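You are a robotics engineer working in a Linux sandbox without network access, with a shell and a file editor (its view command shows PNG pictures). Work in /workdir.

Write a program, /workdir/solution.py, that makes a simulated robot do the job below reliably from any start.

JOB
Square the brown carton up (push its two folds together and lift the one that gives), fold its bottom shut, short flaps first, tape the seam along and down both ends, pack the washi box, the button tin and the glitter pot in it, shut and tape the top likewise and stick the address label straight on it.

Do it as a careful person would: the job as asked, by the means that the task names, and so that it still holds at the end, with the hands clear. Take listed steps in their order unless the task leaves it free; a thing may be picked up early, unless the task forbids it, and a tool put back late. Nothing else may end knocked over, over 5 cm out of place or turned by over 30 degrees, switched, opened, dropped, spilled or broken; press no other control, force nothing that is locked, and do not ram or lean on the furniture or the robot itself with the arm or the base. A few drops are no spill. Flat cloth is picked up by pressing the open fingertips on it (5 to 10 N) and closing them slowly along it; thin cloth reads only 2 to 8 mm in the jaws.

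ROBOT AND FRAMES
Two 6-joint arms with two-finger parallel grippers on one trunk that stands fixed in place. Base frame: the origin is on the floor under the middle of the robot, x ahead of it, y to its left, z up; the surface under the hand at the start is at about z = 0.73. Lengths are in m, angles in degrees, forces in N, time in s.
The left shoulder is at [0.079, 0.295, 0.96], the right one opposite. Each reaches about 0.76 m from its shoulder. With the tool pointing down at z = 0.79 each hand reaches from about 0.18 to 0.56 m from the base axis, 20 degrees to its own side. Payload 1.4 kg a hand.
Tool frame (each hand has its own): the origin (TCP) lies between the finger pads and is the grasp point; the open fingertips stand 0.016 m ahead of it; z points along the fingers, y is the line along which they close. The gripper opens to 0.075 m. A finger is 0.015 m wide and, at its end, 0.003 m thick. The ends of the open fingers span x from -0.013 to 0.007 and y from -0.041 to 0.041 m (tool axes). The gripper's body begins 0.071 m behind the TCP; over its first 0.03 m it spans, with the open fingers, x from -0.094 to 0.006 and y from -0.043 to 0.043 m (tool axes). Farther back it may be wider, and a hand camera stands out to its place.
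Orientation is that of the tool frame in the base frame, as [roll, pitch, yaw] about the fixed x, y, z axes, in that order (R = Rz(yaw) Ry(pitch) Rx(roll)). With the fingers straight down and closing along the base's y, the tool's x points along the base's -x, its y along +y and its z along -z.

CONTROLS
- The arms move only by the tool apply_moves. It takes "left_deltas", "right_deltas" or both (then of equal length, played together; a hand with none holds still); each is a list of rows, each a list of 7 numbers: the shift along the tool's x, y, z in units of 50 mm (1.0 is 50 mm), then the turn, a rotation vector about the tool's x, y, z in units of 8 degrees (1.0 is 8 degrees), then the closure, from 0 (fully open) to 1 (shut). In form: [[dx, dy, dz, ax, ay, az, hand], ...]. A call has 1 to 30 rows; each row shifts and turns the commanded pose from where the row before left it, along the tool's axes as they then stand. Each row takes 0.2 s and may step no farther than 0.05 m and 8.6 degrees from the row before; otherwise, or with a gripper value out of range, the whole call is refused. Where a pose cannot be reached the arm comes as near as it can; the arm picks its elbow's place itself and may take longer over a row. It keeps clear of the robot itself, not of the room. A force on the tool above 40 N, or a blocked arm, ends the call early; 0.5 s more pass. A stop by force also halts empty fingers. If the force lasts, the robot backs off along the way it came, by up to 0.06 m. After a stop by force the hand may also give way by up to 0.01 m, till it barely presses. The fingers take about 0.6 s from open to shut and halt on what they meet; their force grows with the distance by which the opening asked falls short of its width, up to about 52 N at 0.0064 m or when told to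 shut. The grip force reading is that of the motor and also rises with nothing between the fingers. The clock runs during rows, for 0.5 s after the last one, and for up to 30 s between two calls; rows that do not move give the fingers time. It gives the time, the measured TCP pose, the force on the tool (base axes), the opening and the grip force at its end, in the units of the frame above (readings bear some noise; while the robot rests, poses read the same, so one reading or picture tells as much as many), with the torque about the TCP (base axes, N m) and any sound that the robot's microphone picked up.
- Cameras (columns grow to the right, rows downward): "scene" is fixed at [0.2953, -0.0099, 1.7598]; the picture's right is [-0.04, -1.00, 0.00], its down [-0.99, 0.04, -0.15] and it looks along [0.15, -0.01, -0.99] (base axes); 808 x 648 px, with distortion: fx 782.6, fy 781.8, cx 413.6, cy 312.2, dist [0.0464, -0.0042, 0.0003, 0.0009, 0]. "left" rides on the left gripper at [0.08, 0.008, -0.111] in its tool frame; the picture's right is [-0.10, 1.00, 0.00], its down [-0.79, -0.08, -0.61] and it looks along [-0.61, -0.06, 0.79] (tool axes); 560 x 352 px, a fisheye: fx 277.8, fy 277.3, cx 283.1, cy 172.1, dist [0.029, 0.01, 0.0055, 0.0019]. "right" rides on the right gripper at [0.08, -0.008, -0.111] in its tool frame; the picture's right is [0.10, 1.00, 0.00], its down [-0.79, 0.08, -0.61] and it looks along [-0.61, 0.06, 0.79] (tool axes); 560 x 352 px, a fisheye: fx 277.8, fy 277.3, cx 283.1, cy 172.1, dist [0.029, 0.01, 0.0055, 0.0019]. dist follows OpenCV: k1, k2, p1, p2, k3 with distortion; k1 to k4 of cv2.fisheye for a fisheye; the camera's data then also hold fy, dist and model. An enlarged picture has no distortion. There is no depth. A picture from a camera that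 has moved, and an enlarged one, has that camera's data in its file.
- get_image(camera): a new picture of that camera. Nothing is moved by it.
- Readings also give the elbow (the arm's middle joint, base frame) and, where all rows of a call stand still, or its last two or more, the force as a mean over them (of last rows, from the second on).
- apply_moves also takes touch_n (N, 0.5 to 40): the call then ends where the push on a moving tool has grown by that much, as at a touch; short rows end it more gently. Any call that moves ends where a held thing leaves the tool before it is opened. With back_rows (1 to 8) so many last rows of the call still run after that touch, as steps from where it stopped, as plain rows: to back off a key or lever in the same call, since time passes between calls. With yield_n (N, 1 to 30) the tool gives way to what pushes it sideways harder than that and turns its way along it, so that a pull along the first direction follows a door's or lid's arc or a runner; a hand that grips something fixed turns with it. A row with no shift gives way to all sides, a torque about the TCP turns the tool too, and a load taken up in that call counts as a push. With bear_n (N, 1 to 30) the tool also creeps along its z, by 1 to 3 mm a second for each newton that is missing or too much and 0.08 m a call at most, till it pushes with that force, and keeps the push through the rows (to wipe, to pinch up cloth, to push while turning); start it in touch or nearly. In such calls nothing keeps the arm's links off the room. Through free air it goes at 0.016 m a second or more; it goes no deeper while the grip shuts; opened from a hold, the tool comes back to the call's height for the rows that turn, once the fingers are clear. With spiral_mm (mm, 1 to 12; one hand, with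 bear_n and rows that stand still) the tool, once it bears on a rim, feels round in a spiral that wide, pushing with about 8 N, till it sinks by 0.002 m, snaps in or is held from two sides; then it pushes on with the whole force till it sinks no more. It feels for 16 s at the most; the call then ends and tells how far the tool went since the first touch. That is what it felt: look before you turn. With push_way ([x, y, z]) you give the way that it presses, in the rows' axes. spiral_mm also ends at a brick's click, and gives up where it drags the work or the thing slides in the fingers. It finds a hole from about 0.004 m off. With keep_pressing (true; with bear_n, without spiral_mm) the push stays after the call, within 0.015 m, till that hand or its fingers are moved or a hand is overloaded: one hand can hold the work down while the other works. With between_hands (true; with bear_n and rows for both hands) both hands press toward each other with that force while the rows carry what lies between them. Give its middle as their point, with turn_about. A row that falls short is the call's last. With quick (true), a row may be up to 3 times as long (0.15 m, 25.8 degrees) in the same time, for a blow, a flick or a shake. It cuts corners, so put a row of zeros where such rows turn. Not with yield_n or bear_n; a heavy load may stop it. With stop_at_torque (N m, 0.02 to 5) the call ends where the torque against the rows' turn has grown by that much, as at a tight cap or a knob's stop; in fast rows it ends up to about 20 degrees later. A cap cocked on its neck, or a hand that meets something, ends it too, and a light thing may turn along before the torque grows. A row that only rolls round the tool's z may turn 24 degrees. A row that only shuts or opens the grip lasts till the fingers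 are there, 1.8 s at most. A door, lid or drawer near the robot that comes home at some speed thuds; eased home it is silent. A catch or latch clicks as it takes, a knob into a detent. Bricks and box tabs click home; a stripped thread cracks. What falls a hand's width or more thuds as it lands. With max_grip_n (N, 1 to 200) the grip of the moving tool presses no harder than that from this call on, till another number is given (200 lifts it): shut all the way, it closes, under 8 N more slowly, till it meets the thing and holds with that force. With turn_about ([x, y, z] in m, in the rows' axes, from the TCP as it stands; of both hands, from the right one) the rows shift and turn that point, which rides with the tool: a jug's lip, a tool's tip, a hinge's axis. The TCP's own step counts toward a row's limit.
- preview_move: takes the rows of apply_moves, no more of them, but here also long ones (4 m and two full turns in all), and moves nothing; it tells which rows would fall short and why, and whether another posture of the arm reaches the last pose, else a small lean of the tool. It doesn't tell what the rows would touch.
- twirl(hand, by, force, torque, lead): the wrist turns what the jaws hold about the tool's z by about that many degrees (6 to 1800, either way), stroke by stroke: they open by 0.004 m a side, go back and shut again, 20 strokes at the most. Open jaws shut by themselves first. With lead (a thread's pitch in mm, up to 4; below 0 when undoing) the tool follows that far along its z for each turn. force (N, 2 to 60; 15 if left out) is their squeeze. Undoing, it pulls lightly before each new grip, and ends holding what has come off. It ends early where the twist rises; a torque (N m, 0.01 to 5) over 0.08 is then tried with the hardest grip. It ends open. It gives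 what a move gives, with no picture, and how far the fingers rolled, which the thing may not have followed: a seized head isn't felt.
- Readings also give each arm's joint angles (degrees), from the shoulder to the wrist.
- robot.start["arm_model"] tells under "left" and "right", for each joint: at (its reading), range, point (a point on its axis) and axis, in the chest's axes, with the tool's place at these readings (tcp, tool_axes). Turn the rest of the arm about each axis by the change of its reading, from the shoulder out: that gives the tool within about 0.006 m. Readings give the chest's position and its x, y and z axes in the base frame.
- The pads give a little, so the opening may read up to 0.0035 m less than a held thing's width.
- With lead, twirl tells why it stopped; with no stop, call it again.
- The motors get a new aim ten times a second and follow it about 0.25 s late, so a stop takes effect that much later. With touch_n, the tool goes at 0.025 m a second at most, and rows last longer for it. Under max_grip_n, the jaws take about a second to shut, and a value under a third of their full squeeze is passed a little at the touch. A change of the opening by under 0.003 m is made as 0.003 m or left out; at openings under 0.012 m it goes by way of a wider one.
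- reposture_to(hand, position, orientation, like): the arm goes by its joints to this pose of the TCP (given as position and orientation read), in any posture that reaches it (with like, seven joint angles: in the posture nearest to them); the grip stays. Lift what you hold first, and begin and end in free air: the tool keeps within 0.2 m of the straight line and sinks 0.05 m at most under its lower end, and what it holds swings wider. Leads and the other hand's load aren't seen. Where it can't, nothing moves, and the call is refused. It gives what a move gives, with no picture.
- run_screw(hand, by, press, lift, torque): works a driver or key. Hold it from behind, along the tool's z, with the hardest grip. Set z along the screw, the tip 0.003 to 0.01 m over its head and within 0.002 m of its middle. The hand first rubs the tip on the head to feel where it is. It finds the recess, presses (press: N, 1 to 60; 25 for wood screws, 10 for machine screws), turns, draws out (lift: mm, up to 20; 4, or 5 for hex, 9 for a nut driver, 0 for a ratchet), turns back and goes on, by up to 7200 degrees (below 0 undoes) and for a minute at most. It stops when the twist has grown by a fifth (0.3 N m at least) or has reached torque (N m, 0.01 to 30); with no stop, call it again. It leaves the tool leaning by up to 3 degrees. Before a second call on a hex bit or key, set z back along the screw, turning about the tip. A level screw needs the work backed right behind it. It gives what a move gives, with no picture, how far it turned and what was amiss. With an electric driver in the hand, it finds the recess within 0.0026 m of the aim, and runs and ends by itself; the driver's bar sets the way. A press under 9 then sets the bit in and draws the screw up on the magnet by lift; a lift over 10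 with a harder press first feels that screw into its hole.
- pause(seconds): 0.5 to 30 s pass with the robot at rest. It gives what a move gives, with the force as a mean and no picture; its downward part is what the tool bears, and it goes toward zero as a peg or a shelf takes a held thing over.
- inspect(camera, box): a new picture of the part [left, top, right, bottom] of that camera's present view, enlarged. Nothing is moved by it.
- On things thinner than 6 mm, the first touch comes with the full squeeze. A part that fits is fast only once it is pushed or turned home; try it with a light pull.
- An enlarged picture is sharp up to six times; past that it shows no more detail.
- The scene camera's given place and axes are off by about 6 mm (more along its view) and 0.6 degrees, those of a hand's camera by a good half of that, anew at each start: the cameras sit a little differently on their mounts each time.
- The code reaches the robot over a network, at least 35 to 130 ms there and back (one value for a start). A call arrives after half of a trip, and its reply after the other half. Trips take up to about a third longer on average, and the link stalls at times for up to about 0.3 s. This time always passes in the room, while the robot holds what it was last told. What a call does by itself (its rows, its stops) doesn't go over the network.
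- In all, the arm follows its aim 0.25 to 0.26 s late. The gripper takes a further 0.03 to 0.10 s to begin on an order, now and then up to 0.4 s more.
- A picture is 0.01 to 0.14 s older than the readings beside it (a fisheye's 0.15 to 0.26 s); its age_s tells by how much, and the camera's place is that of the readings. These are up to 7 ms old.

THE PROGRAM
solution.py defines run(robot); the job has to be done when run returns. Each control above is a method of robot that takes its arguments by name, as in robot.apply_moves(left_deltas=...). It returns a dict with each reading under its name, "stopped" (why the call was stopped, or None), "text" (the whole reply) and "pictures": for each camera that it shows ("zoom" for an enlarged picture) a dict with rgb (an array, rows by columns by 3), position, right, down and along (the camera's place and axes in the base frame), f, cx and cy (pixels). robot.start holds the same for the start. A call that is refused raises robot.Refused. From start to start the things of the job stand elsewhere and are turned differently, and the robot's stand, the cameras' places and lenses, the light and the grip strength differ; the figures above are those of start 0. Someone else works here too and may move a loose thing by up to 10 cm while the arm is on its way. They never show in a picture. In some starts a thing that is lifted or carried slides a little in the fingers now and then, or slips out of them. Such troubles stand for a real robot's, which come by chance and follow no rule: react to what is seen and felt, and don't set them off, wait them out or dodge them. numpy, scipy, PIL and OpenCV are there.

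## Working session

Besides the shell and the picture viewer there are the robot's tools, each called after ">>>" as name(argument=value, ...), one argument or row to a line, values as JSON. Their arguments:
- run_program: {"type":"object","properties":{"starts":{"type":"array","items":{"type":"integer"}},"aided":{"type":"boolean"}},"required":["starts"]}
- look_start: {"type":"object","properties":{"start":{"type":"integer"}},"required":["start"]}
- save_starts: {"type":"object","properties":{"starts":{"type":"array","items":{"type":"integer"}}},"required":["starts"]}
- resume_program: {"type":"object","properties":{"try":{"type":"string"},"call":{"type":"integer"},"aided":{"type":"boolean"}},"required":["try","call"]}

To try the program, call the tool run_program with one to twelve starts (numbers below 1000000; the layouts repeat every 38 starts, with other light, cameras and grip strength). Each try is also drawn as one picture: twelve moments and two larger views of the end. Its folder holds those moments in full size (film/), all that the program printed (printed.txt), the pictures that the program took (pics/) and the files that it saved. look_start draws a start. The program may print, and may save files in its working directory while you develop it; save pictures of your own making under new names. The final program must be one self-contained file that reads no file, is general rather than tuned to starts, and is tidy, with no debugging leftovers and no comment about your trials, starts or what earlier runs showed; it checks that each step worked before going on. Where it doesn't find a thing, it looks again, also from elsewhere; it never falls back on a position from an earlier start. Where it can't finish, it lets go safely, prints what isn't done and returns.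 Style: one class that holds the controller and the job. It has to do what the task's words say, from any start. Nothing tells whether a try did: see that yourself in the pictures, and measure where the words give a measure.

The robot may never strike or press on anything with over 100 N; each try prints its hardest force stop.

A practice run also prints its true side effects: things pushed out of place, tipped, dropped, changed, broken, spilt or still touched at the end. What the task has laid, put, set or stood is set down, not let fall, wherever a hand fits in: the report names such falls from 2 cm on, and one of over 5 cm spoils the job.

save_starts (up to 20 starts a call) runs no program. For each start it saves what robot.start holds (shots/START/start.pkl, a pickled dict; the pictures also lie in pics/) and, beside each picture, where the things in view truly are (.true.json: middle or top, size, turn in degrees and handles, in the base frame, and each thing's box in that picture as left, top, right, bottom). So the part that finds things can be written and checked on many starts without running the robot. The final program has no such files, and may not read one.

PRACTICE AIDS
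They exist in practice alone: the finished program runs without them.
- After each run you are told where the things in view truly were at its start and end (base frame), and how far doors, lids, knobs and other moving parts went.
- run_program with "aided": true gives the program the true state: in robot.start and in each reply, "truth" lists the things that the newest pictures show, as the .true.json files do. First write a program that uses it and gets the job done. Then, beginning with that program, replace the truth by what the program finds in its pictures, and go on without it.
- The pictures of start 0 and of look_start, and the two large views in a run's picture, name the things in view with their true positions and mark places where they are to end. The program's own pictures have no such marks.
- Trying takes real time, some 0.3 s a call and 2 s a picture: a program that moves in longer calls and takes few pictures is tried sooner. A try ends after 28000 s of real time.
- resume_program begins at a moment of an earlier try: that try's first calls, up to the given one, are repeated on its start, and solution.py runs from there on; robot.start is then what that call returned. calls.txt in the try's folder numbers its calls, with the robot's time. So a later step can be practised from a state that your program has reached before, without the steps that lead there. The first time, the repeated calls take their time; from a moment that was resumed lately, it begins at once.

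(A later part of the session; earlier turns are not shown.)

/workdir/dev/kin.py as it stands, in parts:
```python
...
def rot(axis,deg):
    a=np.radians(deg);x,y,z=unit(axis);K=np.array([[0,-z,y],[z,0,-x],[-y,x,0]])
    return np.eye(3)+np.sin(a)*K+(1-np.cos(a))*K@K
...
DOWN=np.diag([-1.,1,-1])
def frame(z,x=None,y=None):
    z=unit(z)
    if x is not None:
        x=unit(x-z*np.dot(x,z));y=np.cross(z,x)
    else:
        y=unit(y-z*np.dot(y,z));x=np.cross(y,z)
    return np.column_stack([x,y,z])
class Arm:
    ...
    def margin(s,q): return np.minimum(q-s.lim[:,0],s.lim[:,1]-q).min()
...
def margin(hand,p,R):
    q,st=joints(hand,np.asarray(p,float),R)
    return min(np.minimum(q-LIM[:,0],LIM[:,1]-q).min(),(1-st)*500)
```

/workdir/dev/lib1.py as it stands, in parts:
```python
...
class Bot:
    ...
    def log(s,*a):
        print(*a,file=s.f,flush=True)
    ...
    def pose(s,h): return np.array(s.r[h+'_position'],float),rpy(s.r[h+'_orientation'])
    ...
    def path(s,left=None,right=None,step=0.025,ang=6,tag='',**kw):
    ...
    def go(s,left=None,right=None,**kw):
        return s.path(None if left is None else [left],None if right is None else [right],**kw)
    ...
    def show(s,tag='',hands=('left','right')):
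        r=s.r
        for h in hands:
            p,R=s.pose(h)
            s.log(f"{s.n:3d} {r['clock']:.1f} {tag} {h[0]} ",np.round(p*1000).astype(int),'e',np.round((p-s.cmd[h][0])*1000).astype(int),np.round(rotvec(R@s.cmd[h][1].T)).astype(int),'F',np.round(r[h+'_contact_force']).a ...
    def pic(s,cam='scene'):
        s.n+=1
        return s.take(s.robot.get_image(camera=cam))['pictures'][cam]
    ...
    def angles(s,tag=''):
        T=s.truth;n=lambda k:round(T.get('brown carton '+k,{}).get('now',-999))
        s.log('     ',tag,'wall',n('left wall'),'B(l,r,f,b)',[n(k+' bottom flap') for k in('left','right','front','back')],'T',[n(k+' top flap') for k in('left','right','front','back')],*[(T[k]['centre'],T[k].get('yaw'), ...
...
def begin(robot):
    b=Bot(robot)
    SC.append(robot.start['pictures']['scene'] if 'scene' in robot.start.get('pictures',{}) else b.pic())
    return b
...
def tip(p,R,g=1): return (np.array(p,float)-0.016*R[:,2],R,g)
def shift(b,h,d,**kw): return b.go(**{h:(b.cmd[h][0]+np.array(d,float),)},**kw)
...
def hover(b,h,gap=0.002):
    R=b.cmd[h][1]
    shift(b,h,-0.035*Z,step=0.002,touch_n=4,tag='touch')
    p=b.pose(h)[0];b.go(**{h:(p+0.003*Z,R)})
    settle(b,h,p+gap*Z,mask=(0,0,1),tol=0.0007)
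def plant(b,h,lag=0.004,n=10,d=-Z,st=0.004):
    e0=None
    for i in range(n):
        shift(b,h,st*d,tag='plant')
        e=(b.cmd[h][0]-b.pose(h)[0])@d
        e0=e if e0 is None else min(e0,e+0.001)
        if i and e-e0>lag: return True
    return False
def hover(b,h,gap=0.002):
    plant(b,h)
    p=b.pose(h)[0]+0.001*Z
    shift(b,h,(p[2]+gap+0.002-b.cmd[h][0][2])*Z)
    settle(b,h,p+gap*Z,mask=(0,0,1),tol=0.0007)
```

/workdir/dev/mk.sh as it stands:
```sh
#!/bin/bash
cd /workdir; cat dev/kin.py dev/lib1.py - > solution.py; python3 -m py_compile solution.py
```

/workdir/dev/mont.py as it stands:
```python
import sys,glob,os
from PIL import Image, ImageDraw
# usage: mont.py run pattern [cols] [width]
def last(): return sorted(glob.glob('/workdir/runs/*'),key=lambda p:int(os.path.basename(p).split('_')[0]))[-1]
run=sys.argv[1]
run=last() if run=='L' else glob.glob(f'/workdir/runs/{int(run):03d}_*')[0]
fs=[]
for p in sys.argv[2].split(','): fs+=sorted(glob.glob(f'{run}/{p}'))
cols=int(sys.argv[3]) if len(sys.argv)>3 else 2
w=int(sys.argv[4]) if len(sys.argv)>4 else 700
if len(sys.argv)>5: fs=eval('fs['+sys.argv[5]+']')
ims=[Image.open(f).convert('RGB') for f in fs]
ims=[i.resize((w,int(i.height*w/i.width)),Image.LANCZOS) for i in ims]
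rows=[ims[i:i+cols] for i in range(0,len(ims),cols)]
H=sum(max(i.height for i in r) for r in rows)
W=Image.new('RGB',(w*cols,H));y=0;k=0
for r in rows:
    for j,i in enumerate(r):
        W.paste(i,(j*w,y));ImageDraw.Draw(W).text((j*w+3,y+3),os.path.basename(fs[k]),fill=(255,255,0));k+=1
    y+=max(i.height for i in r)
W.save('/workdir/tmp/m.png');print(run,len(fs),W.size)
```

View /workdir/tmp/m.png

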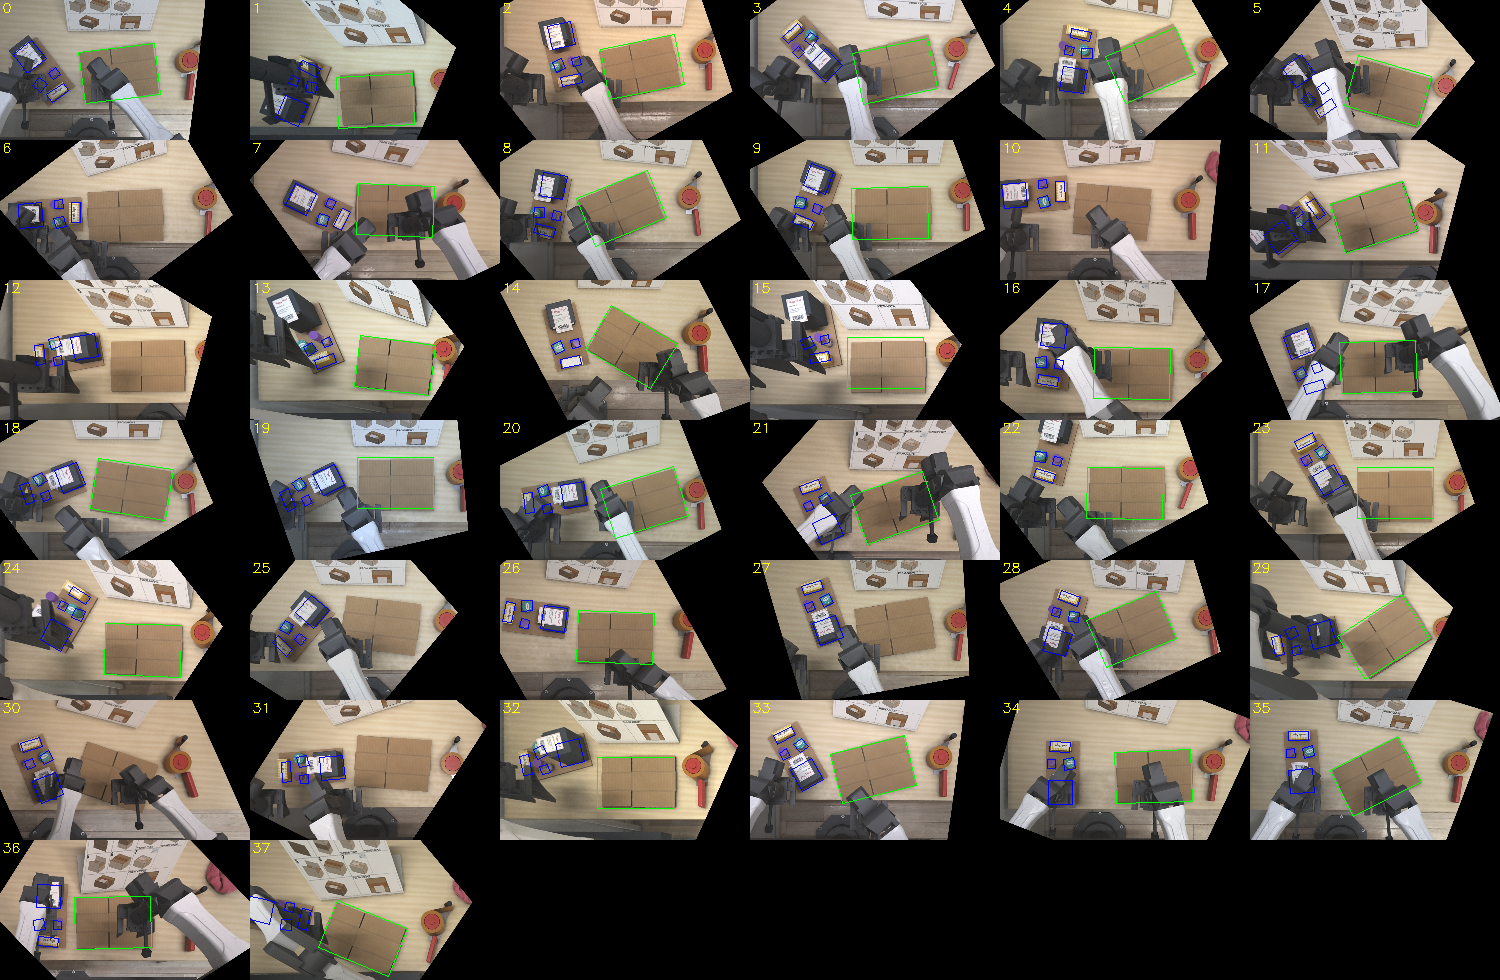

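```bash
cd /workdir; dev/mk.sh <<'E'
def run(robot):
    b=begin(robot)
    t=b.truth['brown carton'];c=np.array(t['centre']);c[2]=0.73;C=rot(Z,t['yaw']+90);ey=C@Y
    RL=C@rot(X,-32)@rot(Y,-10)@DOWN;RR=C@rot(X,32)@rot(Y,-5)@DOWN
    lf=c+0.11*ey;rf=c-0.27*ey
    b.go(left=tip(lf+0.02*ey+0.15*Z,RL),right=tip(rf-0.02*ey+0.15*Z,RR))
    b.go(left=tip(lf+0.02*ey+0.012*Z,RL),right=tip(rf-0.02*ey+0.012*Z,RR))
    plant(b,'left');hover(b,'right',0.006)
    b.pic();b.angles()
    shift(b,'right',ey*0.035,step=0.005);b.angles()
    for i in range(8):
        shift(b,'right',ey*0.008+0.0005*Z,step=0.005);b.show('',['left']);b.angles()
        if b.truth['brown carton left wall']['now']>4: break
    for i in range(4):
        shift(b,'right',0.012*Z,step=0.005);b.angles()
    b.pic()
E
```

```text
(no output)
```

>>> run_program(
  starts=[22],
  aided=true,
)

```text
start 22: the program ran to its end; ended at 28 s after 26 calls; force stops 0; side effects: swap carton right is still touched; swap carton back is still touched; swap carton is still touched; picture: runs/015_start22/film.png
truly, at the start (base frame, m): brown carton middle [0.484, -0.094, 0.732], turned -91.0 degrees; washi box middle [0.57, 0.227, 0.75], turned -108.0 degrees; brown carton inside top [0.442, -0.094, 0.813], turned -91.0 degrees; button tin middle [0.664, 0.248, 0.752], turned -95.0 degrees; glitter pot middle [0.641, 0.162, 0.761], turned -105.0 degrees; address label middle [0.765, 0.175, 0.811], turned -105.0 degrees; brown carton left bottom flap middle [0.4, -0.063, 0.738], turned to 0.0 degrees (shut 90.0, open 0.0); brown carton front bottom flap middle [0.395, -0.093, 0.732], turned to 0.0 degrees (shut 90.0, open 0.0); brown carton back bottom flap middle [0.393, -0.253, 0.741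], turned to 0.0 degrees (shut 90.0, open 0.0); brown carton left wall middle [0.485, -0.064, 0.738], turned to 2.0 degrees (shut 90.0, open 0.0); brown carton back wall middle [0.482, -0.254, 0.741], turned to 178.0 degrees (shut 90.0, open 0.0); brown carton left top flap middle [0.57, -0.065, 0.738], turned to 0.0 degrees (shut 90.0, open 0.0); brown carton front top flap middle [0.573, -0.095, 0.732], turned to 0.0 degrees (shut 90.0, open 0.0); brown carton back top flap middle [0.571, -0.255, 0.741], turned to 0.0 degrees (shut 90.0, open 0.0)
truly, at the end (base frame, m): brown carton middle [0.489, -0.067, 0.736], turned -90.0 degrees; washi box middle [0.57, 0.227, 0.75], turned -108.0 degrees; brown carton inside top [0.447, -0.07, 0.817], turned -90.0 degrees; button tin middle [0.664, 0.248, 0.752], turned -95.0 degrees; glitter pot middle [0.641, 0.162, 0.761], turned -105.0 degrees; address label middle [0.765, 0.175, 0.811], turned -105.0 degrees; brown carton left wall middle [0.489, -0.034, 0.765], turned to 17.9 degrees (shut 90.0, open 0.0); brown carton right wall middle [0.489, -0.255, 0.754], turned to 17.9 degrees (shut 90.0, open 0.0); brown carton left bottom flap middle [0.404, -0.034, 0.765], turned to 0.0 degrees (shut 90.0, open 0.0); brown carton back wall middle [0.489, -0.221, 0.783], turned to 162.1 degrees (shut 90.0, open 0.0); brown carton right bottom flap middle [0.404, -0.255, 0.754], turned to 0.0 degrees (shut 90.0, open 0.0); brown carton left top flap middle [0.574, -0.034, 0.765], turned to 0.0 degrees (shut 90.0, open 0.0); brown carton front bottom flap middle [0.4, -0.068, 0.736], turned to 0.0 degrees (shut 90.0, open 0.0); brown carton back bottom flap middle [0.4, -0.222, 0.783], turned to 0.0 degrees (shut 90.0, open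 0.0); brown carton back top flap middle [0.578, -0.221, 0.783], turned to 0.0 degrees (shut 90.0, open 0.0); brown carton front top flap middle [0.578, -0.067, 0.736], turned to 0.0 degrees (shut 90.0, open 0.0)
truly, parts that move: brown carton left bottom flap turns from 90 (shut) to 0 (open) degrees: 0 at the start, 0 to 0 on the way, 0 at the end; brown carton front bottom flap turns from 90 (shut) to 0 (open) degrees: 0 at the start, 0 to 0 on the way, 0 at the end; brown carton back bottom flap turns from 90 (shut) to 0 (open) degrees: 0 at the start, 0 to 0 on the way, 0 at the end; brown carton left wall turns from 90 (shut) to 0 (open) degrees: 2 at the start, 2 to 17.9 on the way, 17.9 at the end; brown carton back wall turns from 90 (shut) to 0 (open) degrees: 178 at the start, 162.1 to 178 on the way, 162.1 at the end; brown carton left top flap turns from 90 (shut) to 0 (open) degrees: 0 at the start, 0 to 0 on the way, 0 at the end; brown carton front top flap turns from 90 (shut) to 0 (open) degrees: 0 at the start, 0 to 0 on the way, 0 at the end; brown carton back top flap turns from 90 (shut) to 0 (open) degrees: 0 at the start, 0 to 0 on the way, 0 at the end
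```

```bash
cd /workdir; dev/lg 60 150
```

```text
runs/015_start22
  1 3.9  l  [482  47 893] e [-1  3 -1] [1 0 0] F [0 0 0] o 0.0 q [21, 41, 74, 44, 65, 27] 
  1 3.9  r  [ 480 -395  893] e [ 3 -3  0] [-1  0 -1] F [-8  3 -1] o 0.0 q [-22, 56, 47, 84, 59, -21] 
  2 5.9  l  [481  45 756] e [-2  1  0] [1 1 0] F [1 0 3] o 0.0 q [21, 54, 84, 20, 65, 28] 
  2 5.9  r  [ 475 -393  759] e [-3 -1  4] [0 1 0] F [-1 -1  2] o 0.0 q [-22, 64, 62, 61, 59, -22] 
  3 6.7 plant l  [484  45 752] e [0 1 1] [0 0 0] F [-1  0  2] o 0.0 q [21, 55, 84, 19, 65, 28] 
  4 7.5 plant l  [483  45 748] e [-1  1  1] [0 0 0] F [-7  2  2] o 0.0 q [21, 55, 84, 19, 65, 28] 
  5 8.2 plant l  [482  44 747] e [-2  0  4] [0 0 0] F [-4  2  6] o 0.0 q [21, 56, 84, 19, 64, 28] 
  6 9.0 plant l  [481  44 746] e [-2 -1  7] [-1  1  0] F [-5  5 11] o 0.0 q [20, 56, 84, 18, 63, 28] 
  7 9.8 plant r  [ 476 -394  755] e [-1 -1  3] [-1  0  0] F [-2  1  2] o 0.0 q [-22, 65, 62, 60, 59, -22] 
  8 10.6 plant r  [ 476 -394  749] e [-1 -1  2] [-1  0  0] F [-5  3  2] o 0.0 q [-22, 65, 62, 60, 59, -22] 
  9 11.5 plant r  [ 477 -393  747] e [-1 -1  4] [0 0 0] F [-4  1  4] o 0.0 q [-22, 66, 62, 59, 59, -22] 
 10 12.3 plant r  [ 477 -391  747] e [0 1 7] [0 0 0] F [-4  0  8] o 0.0 q [-22, 66, 62, 59, 58, -22] 
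 11 13.2  r  [ 479 -391  753] e [ 1  1 -2] [0 0 0] F [ 1 -1 -2] o 0.0 q [-22, 65, 62, 60, 58, -22] 
       wall 2 B(l,r,f,b) [0, -999, 0, 0] T [0, -999, 0, 0] ([0.484, -0.094, 0.732], -91.0, 0)
 13 15.3  r  [ 477 -358  754] e [-1 -1 -1] [0 0 1] F [ 6 -4 -2] o 0.0 q [-18, 62, 69, 55, 58, -18] 
       wall 2 B(l,r,f,b) [0, -999, 0, 0] T [0, -999, 0, 0] ([0.486, -0.08, 0.732], -91.0, 0)
 14 16.3  r  [ 477 -350  753] e [-2 -1 -3] [0 0 1] F [ 6 -3 -2] o 0.0 q [-17, 61, 71, 53, 58, -17] 
 14 16.3  l  [481  44 746] e [-2 -1  7] [-1  1  0] F [-4  6 10] o 0.0 q [20, 56, 84, 18, 63, 28] 
       wall 2 B(l,r,f,b) [0, -999, 0, 0] T [0, -999, 0, 0] ([0.486, -0.072, 0.732], -92.0, 0)
 15 17.2  r  [ 477 -348  753] e [-1 -7 -4] [-2  0  1] F [ 5 -6 -1] o 0.0 q [-17, 60, 72, 52, 59, -16] 
 15 17.2  l  [481  44 746] e [-2 -1  7] [-1  1  0] F [-5  5 11] o 0.0 q [20, 56, 84, 18, 63, 28] 
       wall 2 B(l,r,f,b) [0, -999, 0, 0] T [0, -999, 0, 0] ([0.486, -0.072, 0.732], -92.0, 0)
 16 18.2  r  [ 478 -347  752] e [ -1 -14  -5] [-3  0  1] F [ 5 -9  0] o 0.0 q [-16, 59, 73, 51, 61, -16] 
 16 18.2  l  [481  44 746] e [-2 -1  7] [-1  1  0] F [-4  4 10] o 0.0 q [20, 56, 84, 18, 63, 28] 
       wall 2 B(l,r,f,b) [0, -999, 0, 0] T [0, -999, 0, 0] ([0.486, -0.072, 0.732], -92.0, 0)
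 17 19.2  r  [ 478 -345  752] e [  0 -20  -6] [-5 -1  1] F [  4 -11   2] o 0.0 q [-15, 58, 74, 49, 62, -15] 
 17 19.2  l  [481  44 746] e [-2 -1  7] [-1  1  0] F [-4  6 10] o 0.0 q [20, 56, 84, 18, 63, 28] 
       wall 2 B(l,r,f,b) [0, -999, 0, 0] T [0, -999, 0, 0] ([0.486, -0.072, 0.732], -92.0, 0)
 18 20.2  r  [ 478 -344  751] e [  0 -26  -7] [-7 -1  2] F [  2 -15   3] o 0.0 q [-15, 58, 76, 48, 64, -14] 
 18 20.2  l  [481  44 746] e [-2 -1  7] [-1  1  0] F [-4  5 12] o 0.0 q [20, 56, 84, 18, 63, 28] 
       wall 2 B(l,r,f,b) [0, -999, 0, 0] T [0, -999, 0, 0] ([0.486, -0.072, 0.732], -92.0, 0)
 19 21.1  r  [ 480 -342  750] e [  1 -32  -9] [-8 -1  2] F [  2 -17   4] o 0.0 q [-14, 57, 77, 46, 65, -14] 
 19 21.1  l  [481  44 746] e [-2  0  7] [-1  1  0] F [-5  6 11] o 0.0 q [20, 56, 84, 18, 63, 28] 
       wall 2 B(l,r,f,b) [0, -999, 0, 0] T [0, -999, 0, 0] ([0.487, -0.071, 0.733], -91.0, 1)
 20 22.1  r  [ 482 -339  748] e [  3 -37 -11] [-10  -2   2] F [  0 -16   5] o 0.0 q [-13, 56, 78, 45, 67, -13] 
 20 22.1  l  [481  45 746] e [-2  0  7] [-1  1  0] F [-5  7 11] o 0.0 q [20, 56, 84, 19, 63, 28] 
       wall 2 B(l,r,f,b) [0, -999, 0, 0] T [0, -999, 0, 0] ([0.487, -0.069, 0.735], -91.0, 2)
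 21 23.1  r  [ 483 -336  747] e [  4 -43 -13] [-11  -2   2] F [  3 -21   5] o 0.0 q [-12, 56, 79, 44, 68, -12] 
 21 23.1  l  [481  45 746] e [-2  1  7] [-1  1  0] F [-4  8 11] o 0.0 q [20, 56, 84, 19, 63, 28] 
       wall 2 B(l,r,f,b) [0, -999, 0, 0] T [0, -999, 0, 0] ([0.487, -0.068, 0.736], -91.0, 2)
 22 24.3  r  [ 489 -336  753] e [ 10 -43 -18] [-12  -3   2] F [  2 -15  -3] o 0.0 q [-12, 55, 78, 43, 68, -12] 
       wall 3 B(l,r,f,b) [0, -999, 0, 0] T [0, -999, 0, 0] ([0.489, -0.067, 0.736], -90.0, 2)
 23 25.4  r  [ 490 -336  766] e [ 11 -42 -17] [-12  -4   2] F [  2 -14  -2] o 0.0 q [-12, 53, 78, 45, 68, -12] 
       wall 8 B(l,r,f,b) [0, -999, 0, 0] T [0, -999, 0, 0] ([0.49, -0.067, 0.736], -90.0, 2)
 24 26.6  r  [ 489 -334  778] e [  9 -41 -18] [-12  -3   2] F [  0 -13  -2] o 0.0 q [-12, 52, 78, 47, 68, -12] 
       wall 13 B(l,r,f,b) [0, -999, 0, 0] T [0, -999, 0, 0] ([0.489, -0.067, 0.736], -90.0, 2)
 25 27.8  r  [ 488 -331  792] e [  9 -38 -16] [-11  -3   2] F [  2 -12  -2] o 0.0 q [-12, 51, 77, 49, 67, -12] 
       wall 18 B(l,r,f,b) [0, -999, 0, 0] T [0, -999, 0, 0] ([0.489, -0.067, 0.736], -90.0, 2)
```

```bash
cd /workdir; cat >> dev/lib1.py <<'E'
def square(b,top=90):
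    t=b.truth['brown carton'];c=np.array(t['centre']);c[2]=0.73;C=rot(Z,t['yaw']+90);ey=C@Y
    RL=C@rot(X,-32)@rot(Y,-10)@DOWN;RR=C@rot(X,32)@rot(Y,-5)@DOWN
    lf=c+0.11*ey;rf=c-0.27*ey
    b.go(left=tip(lf+0.02*ey+0.15*Z,RL),right=tip(rf-0.02*ey+0.15*Z,RR))
    b.go(left=tip(lf+0.02*ey+0.012*Z,RL),right=tip(rf-0.02*ey+0.012*Z,RR))
    plant(b,'left');hover(b,'right',0.006)
    shift(b,'right',ey*0.04,step=0.005)
    shift(b,'right',ey*0.04+0.003*Z,step=0.005);b.angles()
    p0=b.pose('right')[0]
    for a in(10,20,30,45,60,75,top):
        k=np.radians(a);pre=np.interp(a,[10,30,60],[0.036,0.02,0.012])
        b.go(right=(p0+0.16*((1-np.cos(k))*ey+(np.sin(k)-0.035)*Z)+pre*ey+np.interp(a,[10,60],[0.008,-0.002])*Z,),step=0.008);b.angles()
E
dev/mk.sh <<'E'
def run(robot):
    b=begin(robot)
    square(b)
    b.pic()
    b.go(right=(b.pose('right')[0]+[0,-0.04,0.04],),step=0.01);b.angles()
    robot.pause(seconds=3);b.pic();b.angles()
    shift(b,'left',[0,0.03,0.15]);b.pic();b.angles()
E
```

```text
(no output)
```

>>> run_program(
  starts=[22],
  aided=true,
)

```text
start 22: the program ran to its end; ended at 36 s after 26 calls; force stops 0; side effects: none; picture: runs/016_start22/film.png
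truly, at the start (base frame, m): brown carton middle [0.484, -0.094, 0.732], turned -91.0 degrees; washi box middle [0.57, 0.227, 0.75], turned -108.0 degrees; brown carton inside top [0.442, -0.094, 0.813], turned -91.0 degrees; button tin middle [0.664, 0.248, 0.752], turned -95.0 degrees; glitter pot middle [0.641, 0.162, 0.761], turned -105.0 degrees; address label middle [0.765, 0.175, 0.811], turned -105.0 degrees; brown carton left bottom flap middle [0.4, -0.063, 0.738], turned to 0.0 degrees (shut 90.0, open 0.0); brown carton front bottom flap middle [0.395, -0.093, 0.732], turned to 0.0 degrees (shut 90.0, open 0.0); brown carton back bottom flap middle [0.393, -0.253, 0.741], turned to 0.0 degrees (shut 90.0, open 0.0); brown carton left wall middle [0.485, -0.064, 0.738], turned to 2.0 degrees (shut 90.0, open 0.0); brown carton back wall middle [0.482, -0.254, 0.741], turned to 178.0 degrees (shut 90.0, open 0.0); brown carton left top flap middle [0.57, -0.065, 0.738], turned to 0.0 degrees (shut 90.0, open 0.0); brown carton front top flap middle [0.573, -0.095, 0.732], turned to 0.0 degrees (shut 90.0, open 0.0); brown carton back top flap middle [0.571, -0.255, 0.741], turned to 0.0 degrees (shut 90.0, open 0.0)
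truly, at the end (base frame, m): brown carton middle [0.485, -0.075, 0.732], turned -92.0 degrees; washi box middle [0.57, 0.227, 0.75], turned -108.0 degrees; brown carton inside top [0.443, -0.074, 0.813], turned -92.0 degrees; button tin middle [0.664, 0.248, 0.752], turned -95.0 degrees; glitter pot middle [0.641, 0.162, 0.761], turned -105.0 degrees; address label middle [0.765, 0.175, 0.811], turned -105.0 degrees; brown carton back wall middle [0.481, -0.209, 0.823], turned to 146.9 degrees (shut 90.0, open 0.0); brown carton left wall middle [0.487, -0.031, 0.779], turned to 33.1 degrees (shut 90.0, open 0.0); brown carton back top flap middle [0.57, -0.212, 0.823], turned to 0.0 degrees (shut 90.0, open 0.0); brown carton back bottom flap middle [0.392, -0.206, 0.823], turned to 0.0 degrees (shut 90.0, open 0.0); brown carton left bottom flap middle [0.402, -0.028, 0.779], turned to 0.0 degrees (shut 90.0, open 0.0); brown carton left top flap middle [0.572, -0.034, 0.779], turned to 0.0 degrees (shut 90.0, open 0.0); brown carton right wall middle [0.48, -0.253, 0.776], turned to 33.1 degrees (shut 90.0, open 0.0); brown carton right top flap middle [0.565, -0.255, 0.776], turned to -0.0 degrees (shut 90.0, open 0.0); brown carton right bottom flap middle [0.395, -0.25, 0.776], turned to -0.0 degrees (shut 90.0, open 0.0); brown carton front bottom flap middle [0.397, -0.072, 0.732], turned to 0.9 degrees (shut 90.0, open 0.0)
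truly, parts that move: brown carton left bottom flap turns from 90 (shut) to 0 (open) degrees: 0 at the start, 0 to 0 on the way, 0 at the end; brown carton front bottom flap turns from 90 (shut) to 0 (open) degrees: 0 at the start, 0 to 0.9 on the way, 0.9 at the end; brown carton back bottom flap turns from 90 (shut) to 0 (open) degrees: 0 at the start, 0 to 0 on the way, 0 at the end; brown carton left wall turns from 90 (shut) to 0 (open) degrees: 2 at the start, 2 to 98.2 on the way, 33.1 at the end; brown carton back wall turns from 90 (shut) to 0 (open) degrees: 178 at the start, 81.8 to 178 on the way, 146.9 at the end; brown carton left top flap turns from 90 (shut) to 0 (open) degrees: 0 at the start, 0 to 0 on the way, 0 at the end; brown carton front top flap turns from 90 (shut) to 0 (open) degrees: 0 at the start, 0 to 0.9 on the way, 0.9 at the end; brown carton back top flap turns from 90 (shut) to 0 (open) degrees: 0 at the start, 0 to 0 on the way, 0 at the end
```

```bash
cd /workdir; dev/lg 24 150; python3 dev/mont.py L 'pics/0*scene.png' 3 500 1:
```

```text
runs/016_start22
 10 12.3 plant r  [ 477 -391  747] e [0 1 7] [0 0 0] F [-4  0  8] o 0.0 q [-22, 66, 62, 59, 58, -22] 
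 11 13.2  r  [ 479 -391  753] e [ 1  1 -2] [0 0 0] F [ 1 -1 -2] o 0.0 q [-22, 65, 62, 60, 58, -22] 
 12 15.4  r  [ 476 -353  754] e [-2 -1 -2] [0 0 1] F [ 6 -4 -2] o 0.0 q [-18, 61, 70, 54, 58, -17] 
 13 17.8  r  [ 480 -342  750] e [  1 -30  -9] [-8 -1  2] F [  2 -14   3] o 0.0 q [-14, 57, 76, 47, 65, -14] 
       wall 2 B(l,r,f,b) [0, -999, 0, 0] T [0, -999, 0, 0] ([0.487, -0.071, 0.733], -91.0, 1)
 14 19.0  r  [ 492 -340  766] e [ 11 -36 -14] [-10  -4   2] F [  5 -15  -2] o 0.0 q [-13, 55, 76, 46, 66, -14] 
       wall 2 B(l,r,f,b) [0, -999, 0, 0] T [0, -999, 0, 0] ([0.49, -0.071, 0.738], -89.0, 1)
 15 20.3  r  [ 487 -337  790] e [  7 -32 -15] [-9 -2  2] F [  1 -11  -2] o 0.0 q [-13, 52, 75, 51, 66, -13] 
       wall 16 B(l,r,f,b) [0, -999, 0, 0] T [0, -999, 0, 0] ([0.489, -0.071, 0.733], -90.0, 1)
 16 21.5  r  [ 487 -328  817] e [  6 -27 -12] [-7 -2  1] F [ 1 -9 -1] o 0.0 q [-12, 50, 74, 55, 64, -12] 
       wall 26 B(l,r,f,b) [0, -999, 0, 0] T [0, -999, 0, 0] ([0.489, -0.071, 0.733], -90.0, 1)
 17 23.1  r  [ 487 -306  849] e [  6 -26  -9] [-7 -2  1] F [  1 -12   4] o 0.0 q [-10, 46, 73, 58, 64, -9] 
       wall 40 B(l,r,f,b) [0, -999, 0, 0] T [0, -999, 0, 0] ([0.489, -0.071, 0.733], -90.0, 1)
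 18 24.6  r  [ 487 -270  879] e [  6 -20  -2] [-5 -2  0] F [  2 -10  12] o 0.0 q [-6, 42, 73, 60, 62, -4] 
       wall 58 B(l,r,f,b) [0, -999, 0, 0] T [0, -999, 0, 0] ([0.489, -0.071, 0.734], -90.0, 1)
 19 26.6  r  [ 488 -211  903] e [5 0 6] [ 1 -2  0] F [ 4 -3  8] o 0.0 q [-1, 40, 73, 58, 57, 4] 
       wall 83 B(l,r,f,b) [0, -999, 0, 0] T [0, -999, 0, 0] ([0.489, -0.071, 0.734], -90.0, 1)
 20 28.4  r  [ 486 -169  906] e [2 1 3] [ 1 -1  0] F [ 2 -4  5] o 0.0 q [5, 40, 73, 57, 58, 10] 
       wall 98 B(l,r,f,b) [0, -999, 1, 0] T [0, -999, 0, 0] ([0.488, -0.072, 0.735], -90.0, 2)
 22 30.2  r  [ 488 -211  945] e [ 2 -2 -1] [ 0 -1 -1] F [-6  2 -1] o 0.0 q [0, 41, 62, 70, 59, 5] 
       wall 33 B(l,r,f,b) [0, 0, 1, 0] T [0, 0, 1, 0] ([0.485, -0.075, 0.732], -92.0, 0)
       wall 33 B(l,r,f,b) [0, 0, 1, 0] T [0, 0, 1, 0] ([0.485, -0.075, 0.732], -92.0, 0)
 24 35.9  l  [486  74 886] e [ 3  0 -3] [ 0 -1  1] F [ 0  0 -2] o 0.0 q [17, 40, 78, 41, 64, 24] 
       wall 33 B(l,r,f,b) [0, 0, 1, 0] T [0, 0, 1, 0] ([0.485, -0.075, 0.732], -92.0, 0)
/workdir/runs/016_start22 3 (1500, 400)
```

View /workdir/tmp/m.png

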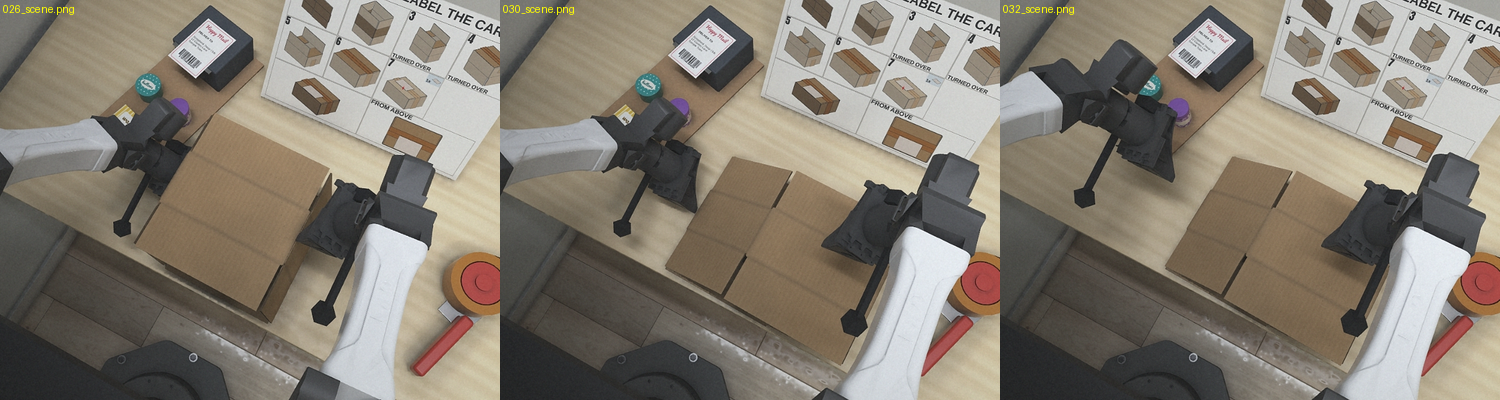

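```bash
cd /workdir; dev/mk.sh <<'E'
def run(robot):
    b=begin(robot)
    RR=b.cmd['right'][1];p90=np.array([0.487,-0.19,0.905])
    shift(b,'left',[0,0.03,0.03]);shift(b,'left',[0,0.12,0.2])
    def at(a,r=0): k=np.radians(a);return p90+[0,-(0.16+r)*np.cos(k),(0.16+r)*np.sin(k)-0.16]
    for top,wait in((115,0),(115,10),(135,0),(155,0)):
        b.path(right=[(at(a,-0.003),) for a in range(100,top+1,5)],step=0.01);b.angles()
        if wait: robot.pause(seconds=wait)
        for a in range(top-15,74,-10):
            b.go(right=(at(a,-0.003),),step=0.01);b.angles()
    b.go(right=(at(50,0.03),));b.pic();b.angles()
E
```

```text
(no output)
```

>>> resume_program(
  try="016_start22",
  call=20,
  aided=true,
)

```text
start 22: the program ran to its end; ended at 82 s after 28 calls; force stops 0; side effects: none; picture: runs/017_start22/film.png
truly, at the start (base frame, m): brown carton middle [0.484, -0.094, 0.732], turned -91.0 degrees; washi box middle [0.57, 0.227, 0.75], turned -108.0 degrees; brown carton inside top [0.442, -0.094, 0.813], turned -91.0 degrees; button tin middle [0.664, 0.248, 0.752], turned -95.0 degrees; glitter pot middle [0.641, 0.162, 0.761], turned -105.0 degrees; address label middle [0.765, 0.175, 0.811], turned -105.0 degrees; brown carton left bottom flap middle [0.4, -0.063, 0.738], turned to 0.0 degrees (shut 90.0, open 0.0); brown carton front bottom flap middle [0.395, -0.093, 0.732], turned to 0.0 degrees (shut 90.0, open 0.0); brown carton back bottom flap middle [0.393, -0.253, 0.741], turned to 0.0 degrees (shut 90.0, open 0.0); brown carton left wall middle [0.485, -0.064, 0.738], turned to 2.0 degrees (shut 90.0, open 0.0); brown carton back wall middle [0.482, -0.254, 0.741], turned to 178.0 degrees (shut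 90.0, open 0.0); brown carton left top flap middle [0.57, -0.065, 0.738], turned to 0.0 degrees (shut 90.0, open 0.0); brown carton front top flap middle [0.573, -0.095, 0.732], turned to 0.0 degrees (shut 90.0, open 0.0); brown carton back top flap middle [0.571, -0.255, 0.741], turned to 0.0 degrees (shut 90.0, open 0.0)
truly, at the end (base frame, m): brown carton middle [0.493, -0.091, 0.732], turned -91.0 degrees; washi box middle [0.57, 0.227, 0.75], turned -108.0 degrees; brown carton inside top [0.451, -0.09, 0.813], turned -91.0 degrees; button tin middle [0.664, 0.248, 0.752], turned -95.0 degrees; glitter pot middle [0.641, 0.162, 0.761], turned -105.0 degrees; address label middle [0.765, 0.175, 0.811], turned -105.0 degrees; brown carton right wall middle [0.491, -0.226, 0.81], turned to 73.4 degrees (shut 90.0, open 0.0); brown carton right bottom flap middle [0.406, -0.224, 0.81], turned to 0.0 degrees (shut 90.0, open 0.0); brown carton right top flap middle [0.576, -0.227, 0.81], turned to 0.0 degrees (shut 90.0, open 0.0); brown carton back wall middle [0.492, -0.136, 0.889], turned to 106.6 degrees (shut 90.0, open 0.0); brown carton back bottom flap middle [0.404, -0.135, 0.889], turned to 0.0 degrees (shut 90.0, open 0.0); brown carton back top flap middle [0.581, -0.138, 0.889], turned to 0.0 degrees (shut 90.0, open 0.0); red tape gun middle [0.55, -0.472, 0.759], turned -21.0 degrees; brown carton left wall middle [0.495, -0.002, 0.811], turned to 73.4 degrees (shut 90.0, open 0.0); brown carton left bottom flap middle [0.41, -0.001, 0.811], turned to -0.0 degrees (shut 90.0, open 0.0); brown carton left top flap middle [0.58, -0.003, 0.811], turned to -0.0 degrees (shut 90.0, open 0.0)
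truly, parts that move: brown carton left bottom flap turns from 90 (shut) to 0 (open) degrees: 0 at the start, 0 to 0 on the way, -0 at the end; brown carton front bottom flap turns from 90 (shut) to 0 (open) degrees: 0 at the start, 0 to 0.9 on the way, 0.9 at the end; brown carton back bottom flap turns from 90 (shut) to 0 (open) degrees: 0 at the start, 0 to 0 on the way, 0 at the end; brown carton left wall turns from 90 (shut) to 0 (open) degrees: 2 at the start, 2 to 135 on the way, 73.4 at the end; brown carton back wall turns from 90 (shut) to 0 (open) degrees: 178 at the start, 45 to 178 on the way, 106.6 at the end; brown carton left top flap turns from 90 (shut) to 0 (open) degrees: 0 at the start, 0 to 0 on the way, -0 at the end; brown carton front top flap turns from 90 (shut) to 0 (open) degrees: 0 at the start, 0 to 0.1 on the way, 0.1 at the end; brown carton back top flap turns from 90 (shut) to 0 (open) degrees: 0 at the start, 0 to 0 on the way, 0 at the end
```

```bash
cd /workdir; dev/lg 60 150 | cut -c1-72 | paste - - | sed 's/B(l.*//' 
```

```text
runs/017_start22	  2 29.4  l  [485  71 768] e [ 4 -3 -8] [ 1 -1  1] F [ 6 -1 -2] o 0.0 q 
  3 32.0  l  [484 194 969] e [ 3  0 -7] [ 2 -2  1] F [ 1  0 -1] o 0.0 q 	  4 34.0  r  [ 482 -120  890] e [-5  3  3] [1 1 0] F [-1  0  5] o 0.0 q 
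       wall 115 
       wall 102 
       wall 92 
       wall 80 
       wall 115 
       wall 103 
       wall 92 
       wall 81 
       wall 135 
       wall 128 
       wall 118 
       wall 108 
       wall 99 
       wall 88 
       wall 135 
       wall 135 
       wall 135 
       wall 129 
       wall 119 
       wall 109 
       wall 100 
       wall 90 
       wall 73 
```

```bash
cd /workdir
cat > tmp/s2.py <<'E'
import sys;sys.path.insert(0,'dev')
from kin import *
def pose(h,c,yaw,phi,t,cam):
    C=rot(Z,yaw);n=C@Y*(1 if h=='right' else -1);m=C@rot(Y,phi)@X
    z=np.cos(np.radians(t))*n+np.sin(np.radians(t))*m
    x=cam*(np.sin(np.radians(t))*n-np.cos(np.radians(t))*m)
    R=frame(z,x=x);return c-n*0.113-0.016*z,R
for h in('right','left'):
  for cam in(1,-1):
    for t in(20,30,45):
      for yaw in(0,-20):
        s=''
        for cx in(0.38,0.46,0.52):
            ph=np.arange(-60,200,10)
            ok=[margin(h,*pose(h,np.array([cx,-0.18,0.88]),yaw,p,t,cam))>3 for p in ph]
            s+=' '+''.join('#' if o else ('|' if p%90==0 else '.') for o,p in zip(ok,ph))
        print(h[0],'%2d'%cam,t,'%3d'%yaw,s)
E
python3 tmp/s2.py
```

```text
r  1 20   0  ......|..#####.|........|. ......|..###...|........|. ......|.###....|........|.
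r  1 20 -20  ......|.############....|. ......|#############....|. ......|############.....|.
r  1 30   0  ......|##########.......|. ......|########|........|. ......########.|........|.
r  1 30 -20  ......|#############....|. ......|.###########.....|. ......|############.....|.
r  1 45   0  ......|##########.......|. ......|#########........|. ......#########|........|.
r  1 45 -20  ......|..###########....|. ......|.###########.....|. ......|.##########......|.
r -1 20   0  ......|........|........|. ......|........|........|. ......|........|........|.
r -1 20 -20  ......|........|###.....|. ......|.##########......|. ......|.##########......|.
r -1 30   0  ......|........|........|. ......|........|........|. ......|#.......|........|.
r -1 30 -20  ......|...#########.....|. ......|.###########.....|. ......|.##########......|.
r -1 45   0  ......|.......###.......|. ......|#########........|. ......|########|........|.
r -1 45 -20  ......|....########.....|. ......|..#########......|. ......|.##########......|.
l  1 20   0  ......|.##.....|........|. .....######....|........|. ...########....|........|.
l  1 20 -20  .....##############.....|. ....###########|........|. ...########....|........|.
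l  1 30   0  ......|.###....|........|. ......#####....|........|. .....#######...|........|.
l  1 30 -20  ......############......|. .....##########|........|. ..##########...|........|.
l  1 45   0  ......|.###....|........|. ......|####....|........|. ......######...|........|.
l  1 45 -20  ......|##########.......|. ......#########|........|. ....#########..|........|.
l -1 20   0  ......|.#################. ......|################.|. ......#############.....|.
l -1 20 -20  ......|###########......|. ......#########|........|. ....#########..|........|.
l -1 30   0  ......|.###############.|. ......|#############....|. ......###########.......|.
l -1 30 -20  ......|###########......|. ......#########|........|. .....#########.|........|.
l -1 45   0  ......|#############....|. ......|###########......|. ......##########........|.
l -1 45 -20  ......|##########.......|. ......#########|........|. ......########.|........|.
```

```bash
cd /workdir; cat >> dev/lib1.py <<'E'
def side_pose(h,c,yaw,phi,t,gap,g=1):
    C=rot(Z,yaw);n=C@Y*(1 if h=='right' else -1);m=C@rot(Y,phi)@X
    k=np.radians(t);R=frame(np.cos(k)*n+np.sin(k)*m,x=np.sin(k)*n-np.cos(k)*m)
    return tip(c-n*(0.117+gap),R,g)
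def both(c,yaw,phi,t,gap,g=1): return {h:side_pose(h,np.array(c,float),yaw,phi,t,gap,g) for h in('left','right')}
def carton_frame(b):
    T=b.truth
    return {k:(T['brown carton '+k]['centre'],T['brown carton '+k]['axis']) for k in('left wall','right wall','back wall') if 'brown carton '+k in T}
E
dev/mk.sh <<'E'
def run(robot):
    b=begin(robot)
    c=np.array([0.493,-0.114,0.82])
    shift(b,'right',[0,-0.08,0.02])
    b.go(**both(c+0.12*Z,0,60,35,0.08))
    b.go(**both(c,0,30,35,0.05));b.angles()
    b.go(**both(c,0,30,35,-0.02),step=0.01);b.angles()
    c=np.array([0.45,-0.16,0.9])
    b.go(**both(c,-20,15,35,-0.02),step=0.01,ang=3);b.angles();b.pic();b.log(carton_frame(b))
    for phi in(45,75,105):
        b.go(**both(c,-20,phi,35,-0.02),step=0.01,ang=4);b.angles();b.log(carton_frame(b))
    b.pic()
    b.go(**both(c-0.045*Z,-20,105,35,-0.02),step=0.01);b.angles()
    b.go(**both(c-0.045*Z,-20,105,35,0.04),step=0.01);b.angles()
    b.pic()
E
```

```text
(no output)
```

>>> resume_program(
  try="017_start22",
  call=48,
  aided=true,
)

```text
start 22: the program ran to its end; ended at 102 s after 13 calls; force stops 0; side effects: none; picture: runs/018_start22/film.png
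truly, at the start (base frame, m): brown carton middle [0.484, -0.094, 0.732], turned -91.0 degrees; washi box middle [0.57, 0.227, 0.75], turned -108.0 degrees; brown carton inside top [0.442, -0.094, 0.813], turned -91.0 degrees; button tin middle [0.664, 0.248, 0.752], turned -95.0 degrees; glitter pot middle [0.641, 0.162, 0.761], turned -105.0 degrees; address label middle [0.765, 0.175, 0.811], turned -105.0 degrees; brown carton left bottom flap middle [0.4, -0.063, 0.738], turned to 0.0 degrees (shut 90.0, open 0.0); brown carton front bottom flap middle [0.395, -0.093, 0.732], turned to 0.0 degrees (shut 90.0, open 0.0); brown carton back bottom flap middle [0.393, -0.253, 0.741], turned to 0.0 degrees (shut 90.0, open 0.0); brown carton left wall middle [0.485, -0.064, 0.738], turned to 2.0 degrees (shut 90.0, open 0.0); brown carton back wall middle [0.482, -0.254, 0.741], turned to 178.0 degrees (shut 90.0, open 0.0); brown carton left top flap middle [0.57, -0.065, 0.738], turned to 0.0 degrees (shut 90.0, open 0.0); brown carton front top flap middle [0.573, -0.095, 0.732], turned to 0.0 degrees (shut 90.0, open 0.0); brown carton back top flap middle [0.571, -0.255, 0.741], turned to 0.0 degrees (shut 90.0, open 0.0)
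truly, at the end (base frame, m): brown carton middle [0.493, -0.082, 0.732], turned -91.0 degrees; washi box middle [0.57, 0.227, 0.75], turned -108.0 degrees; button tin middle [0.664, 0.248, 0.752], turned -95.0 degrees; glitter pot middle [0.641, 0.162, 0.761], turned -105.0 degrees; address label middle [0.765, 0.175, 0.811], turned -105.0 degrees; brown carton left wall middle [0.495, 0.02, 0.813], turned to 83.5 degrees (shut 90.0, open 0.0); brown carton right bottom flap middle [0.406, -0.201, 0.813], turned to 0.0 degrees (shut 90.0, open 0.0); brown carton left bottom flap middle [0.411, 0.022, 0.813], turned to -0.0 degrees (shut 90.0, open 0.0); brown carton right wall middle [0.491, -0.203, 0.813], turned to 83.5 degrees (shut 90.0, open 0.0); brown carton left top flap middle [0.58, 0.018, 0.813], turned to -0.0 degrees (shut 90.0, open 0.0); brown carton back bottom flap middle [0.404, -0.098, 0.894], turned to 0.0 degrees (shut 90.0, open 0.0); brown carton right top flap middle [0.575, -0.205, 0.813], turned to 0.0 degrees (shut 90.0, open 0.0); brown carton back wall middle [0.493, -0.1, 0.894], turned to 96.5 degrees (shut 90.0, open 0.0); brown carton front bottom flap middle [0.404, -0.08, 0.732], turned to 0.9 degrees (shut 90.0, open 0.0); brown carton back top flap middle [0.582, -0.102, 0.894], turned to 0.0 degrees (shut 90.0, open 0.0); card mat middle [0.696, 0.193, 0.733], turned -105.0 degrees
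truly, parts that move: brown carton left bottom flap turns from 90 (shut) to 0 (open) degrees: 0 at the start, 0 to 0 on the way, -0 at the end; brown carton front bottom flap turns from 90 (shut) to 0 (open) degrees: 0 at the start, 0 to 0.9 on the way, 0.9 at the end; brown carton back bottom flap turns from 90 (shut) to 0 (open) degrees: 0 at the start, 0 to 0 on the way, 0 at the end; brown carton left wall turns from 90 (shut) to 0 (open) degrees: 2 at the start, 2 to 135 on the way, 83.5 at the end; brown carton back wall turns from 90 (shut) to 0 (open) degrees: 178 at the start, 45 to 178 on the way, 96.5 at the end; brown carton left top flap turns from 90 (shut) to 0 (open) degrees: 0 at the start, 0 to 0 on the way, -0 at the end; brown carton front top flap turns from 90 (shut) to 0 (open) degrees: 0 at the start, 0 to 0.1 on the way, 0.1 at the end; brown carton back top flap turns from 90 (shut) to 0 (open) degrees: 0 at the start, 0 to 0 on the way, 0 at the end
```

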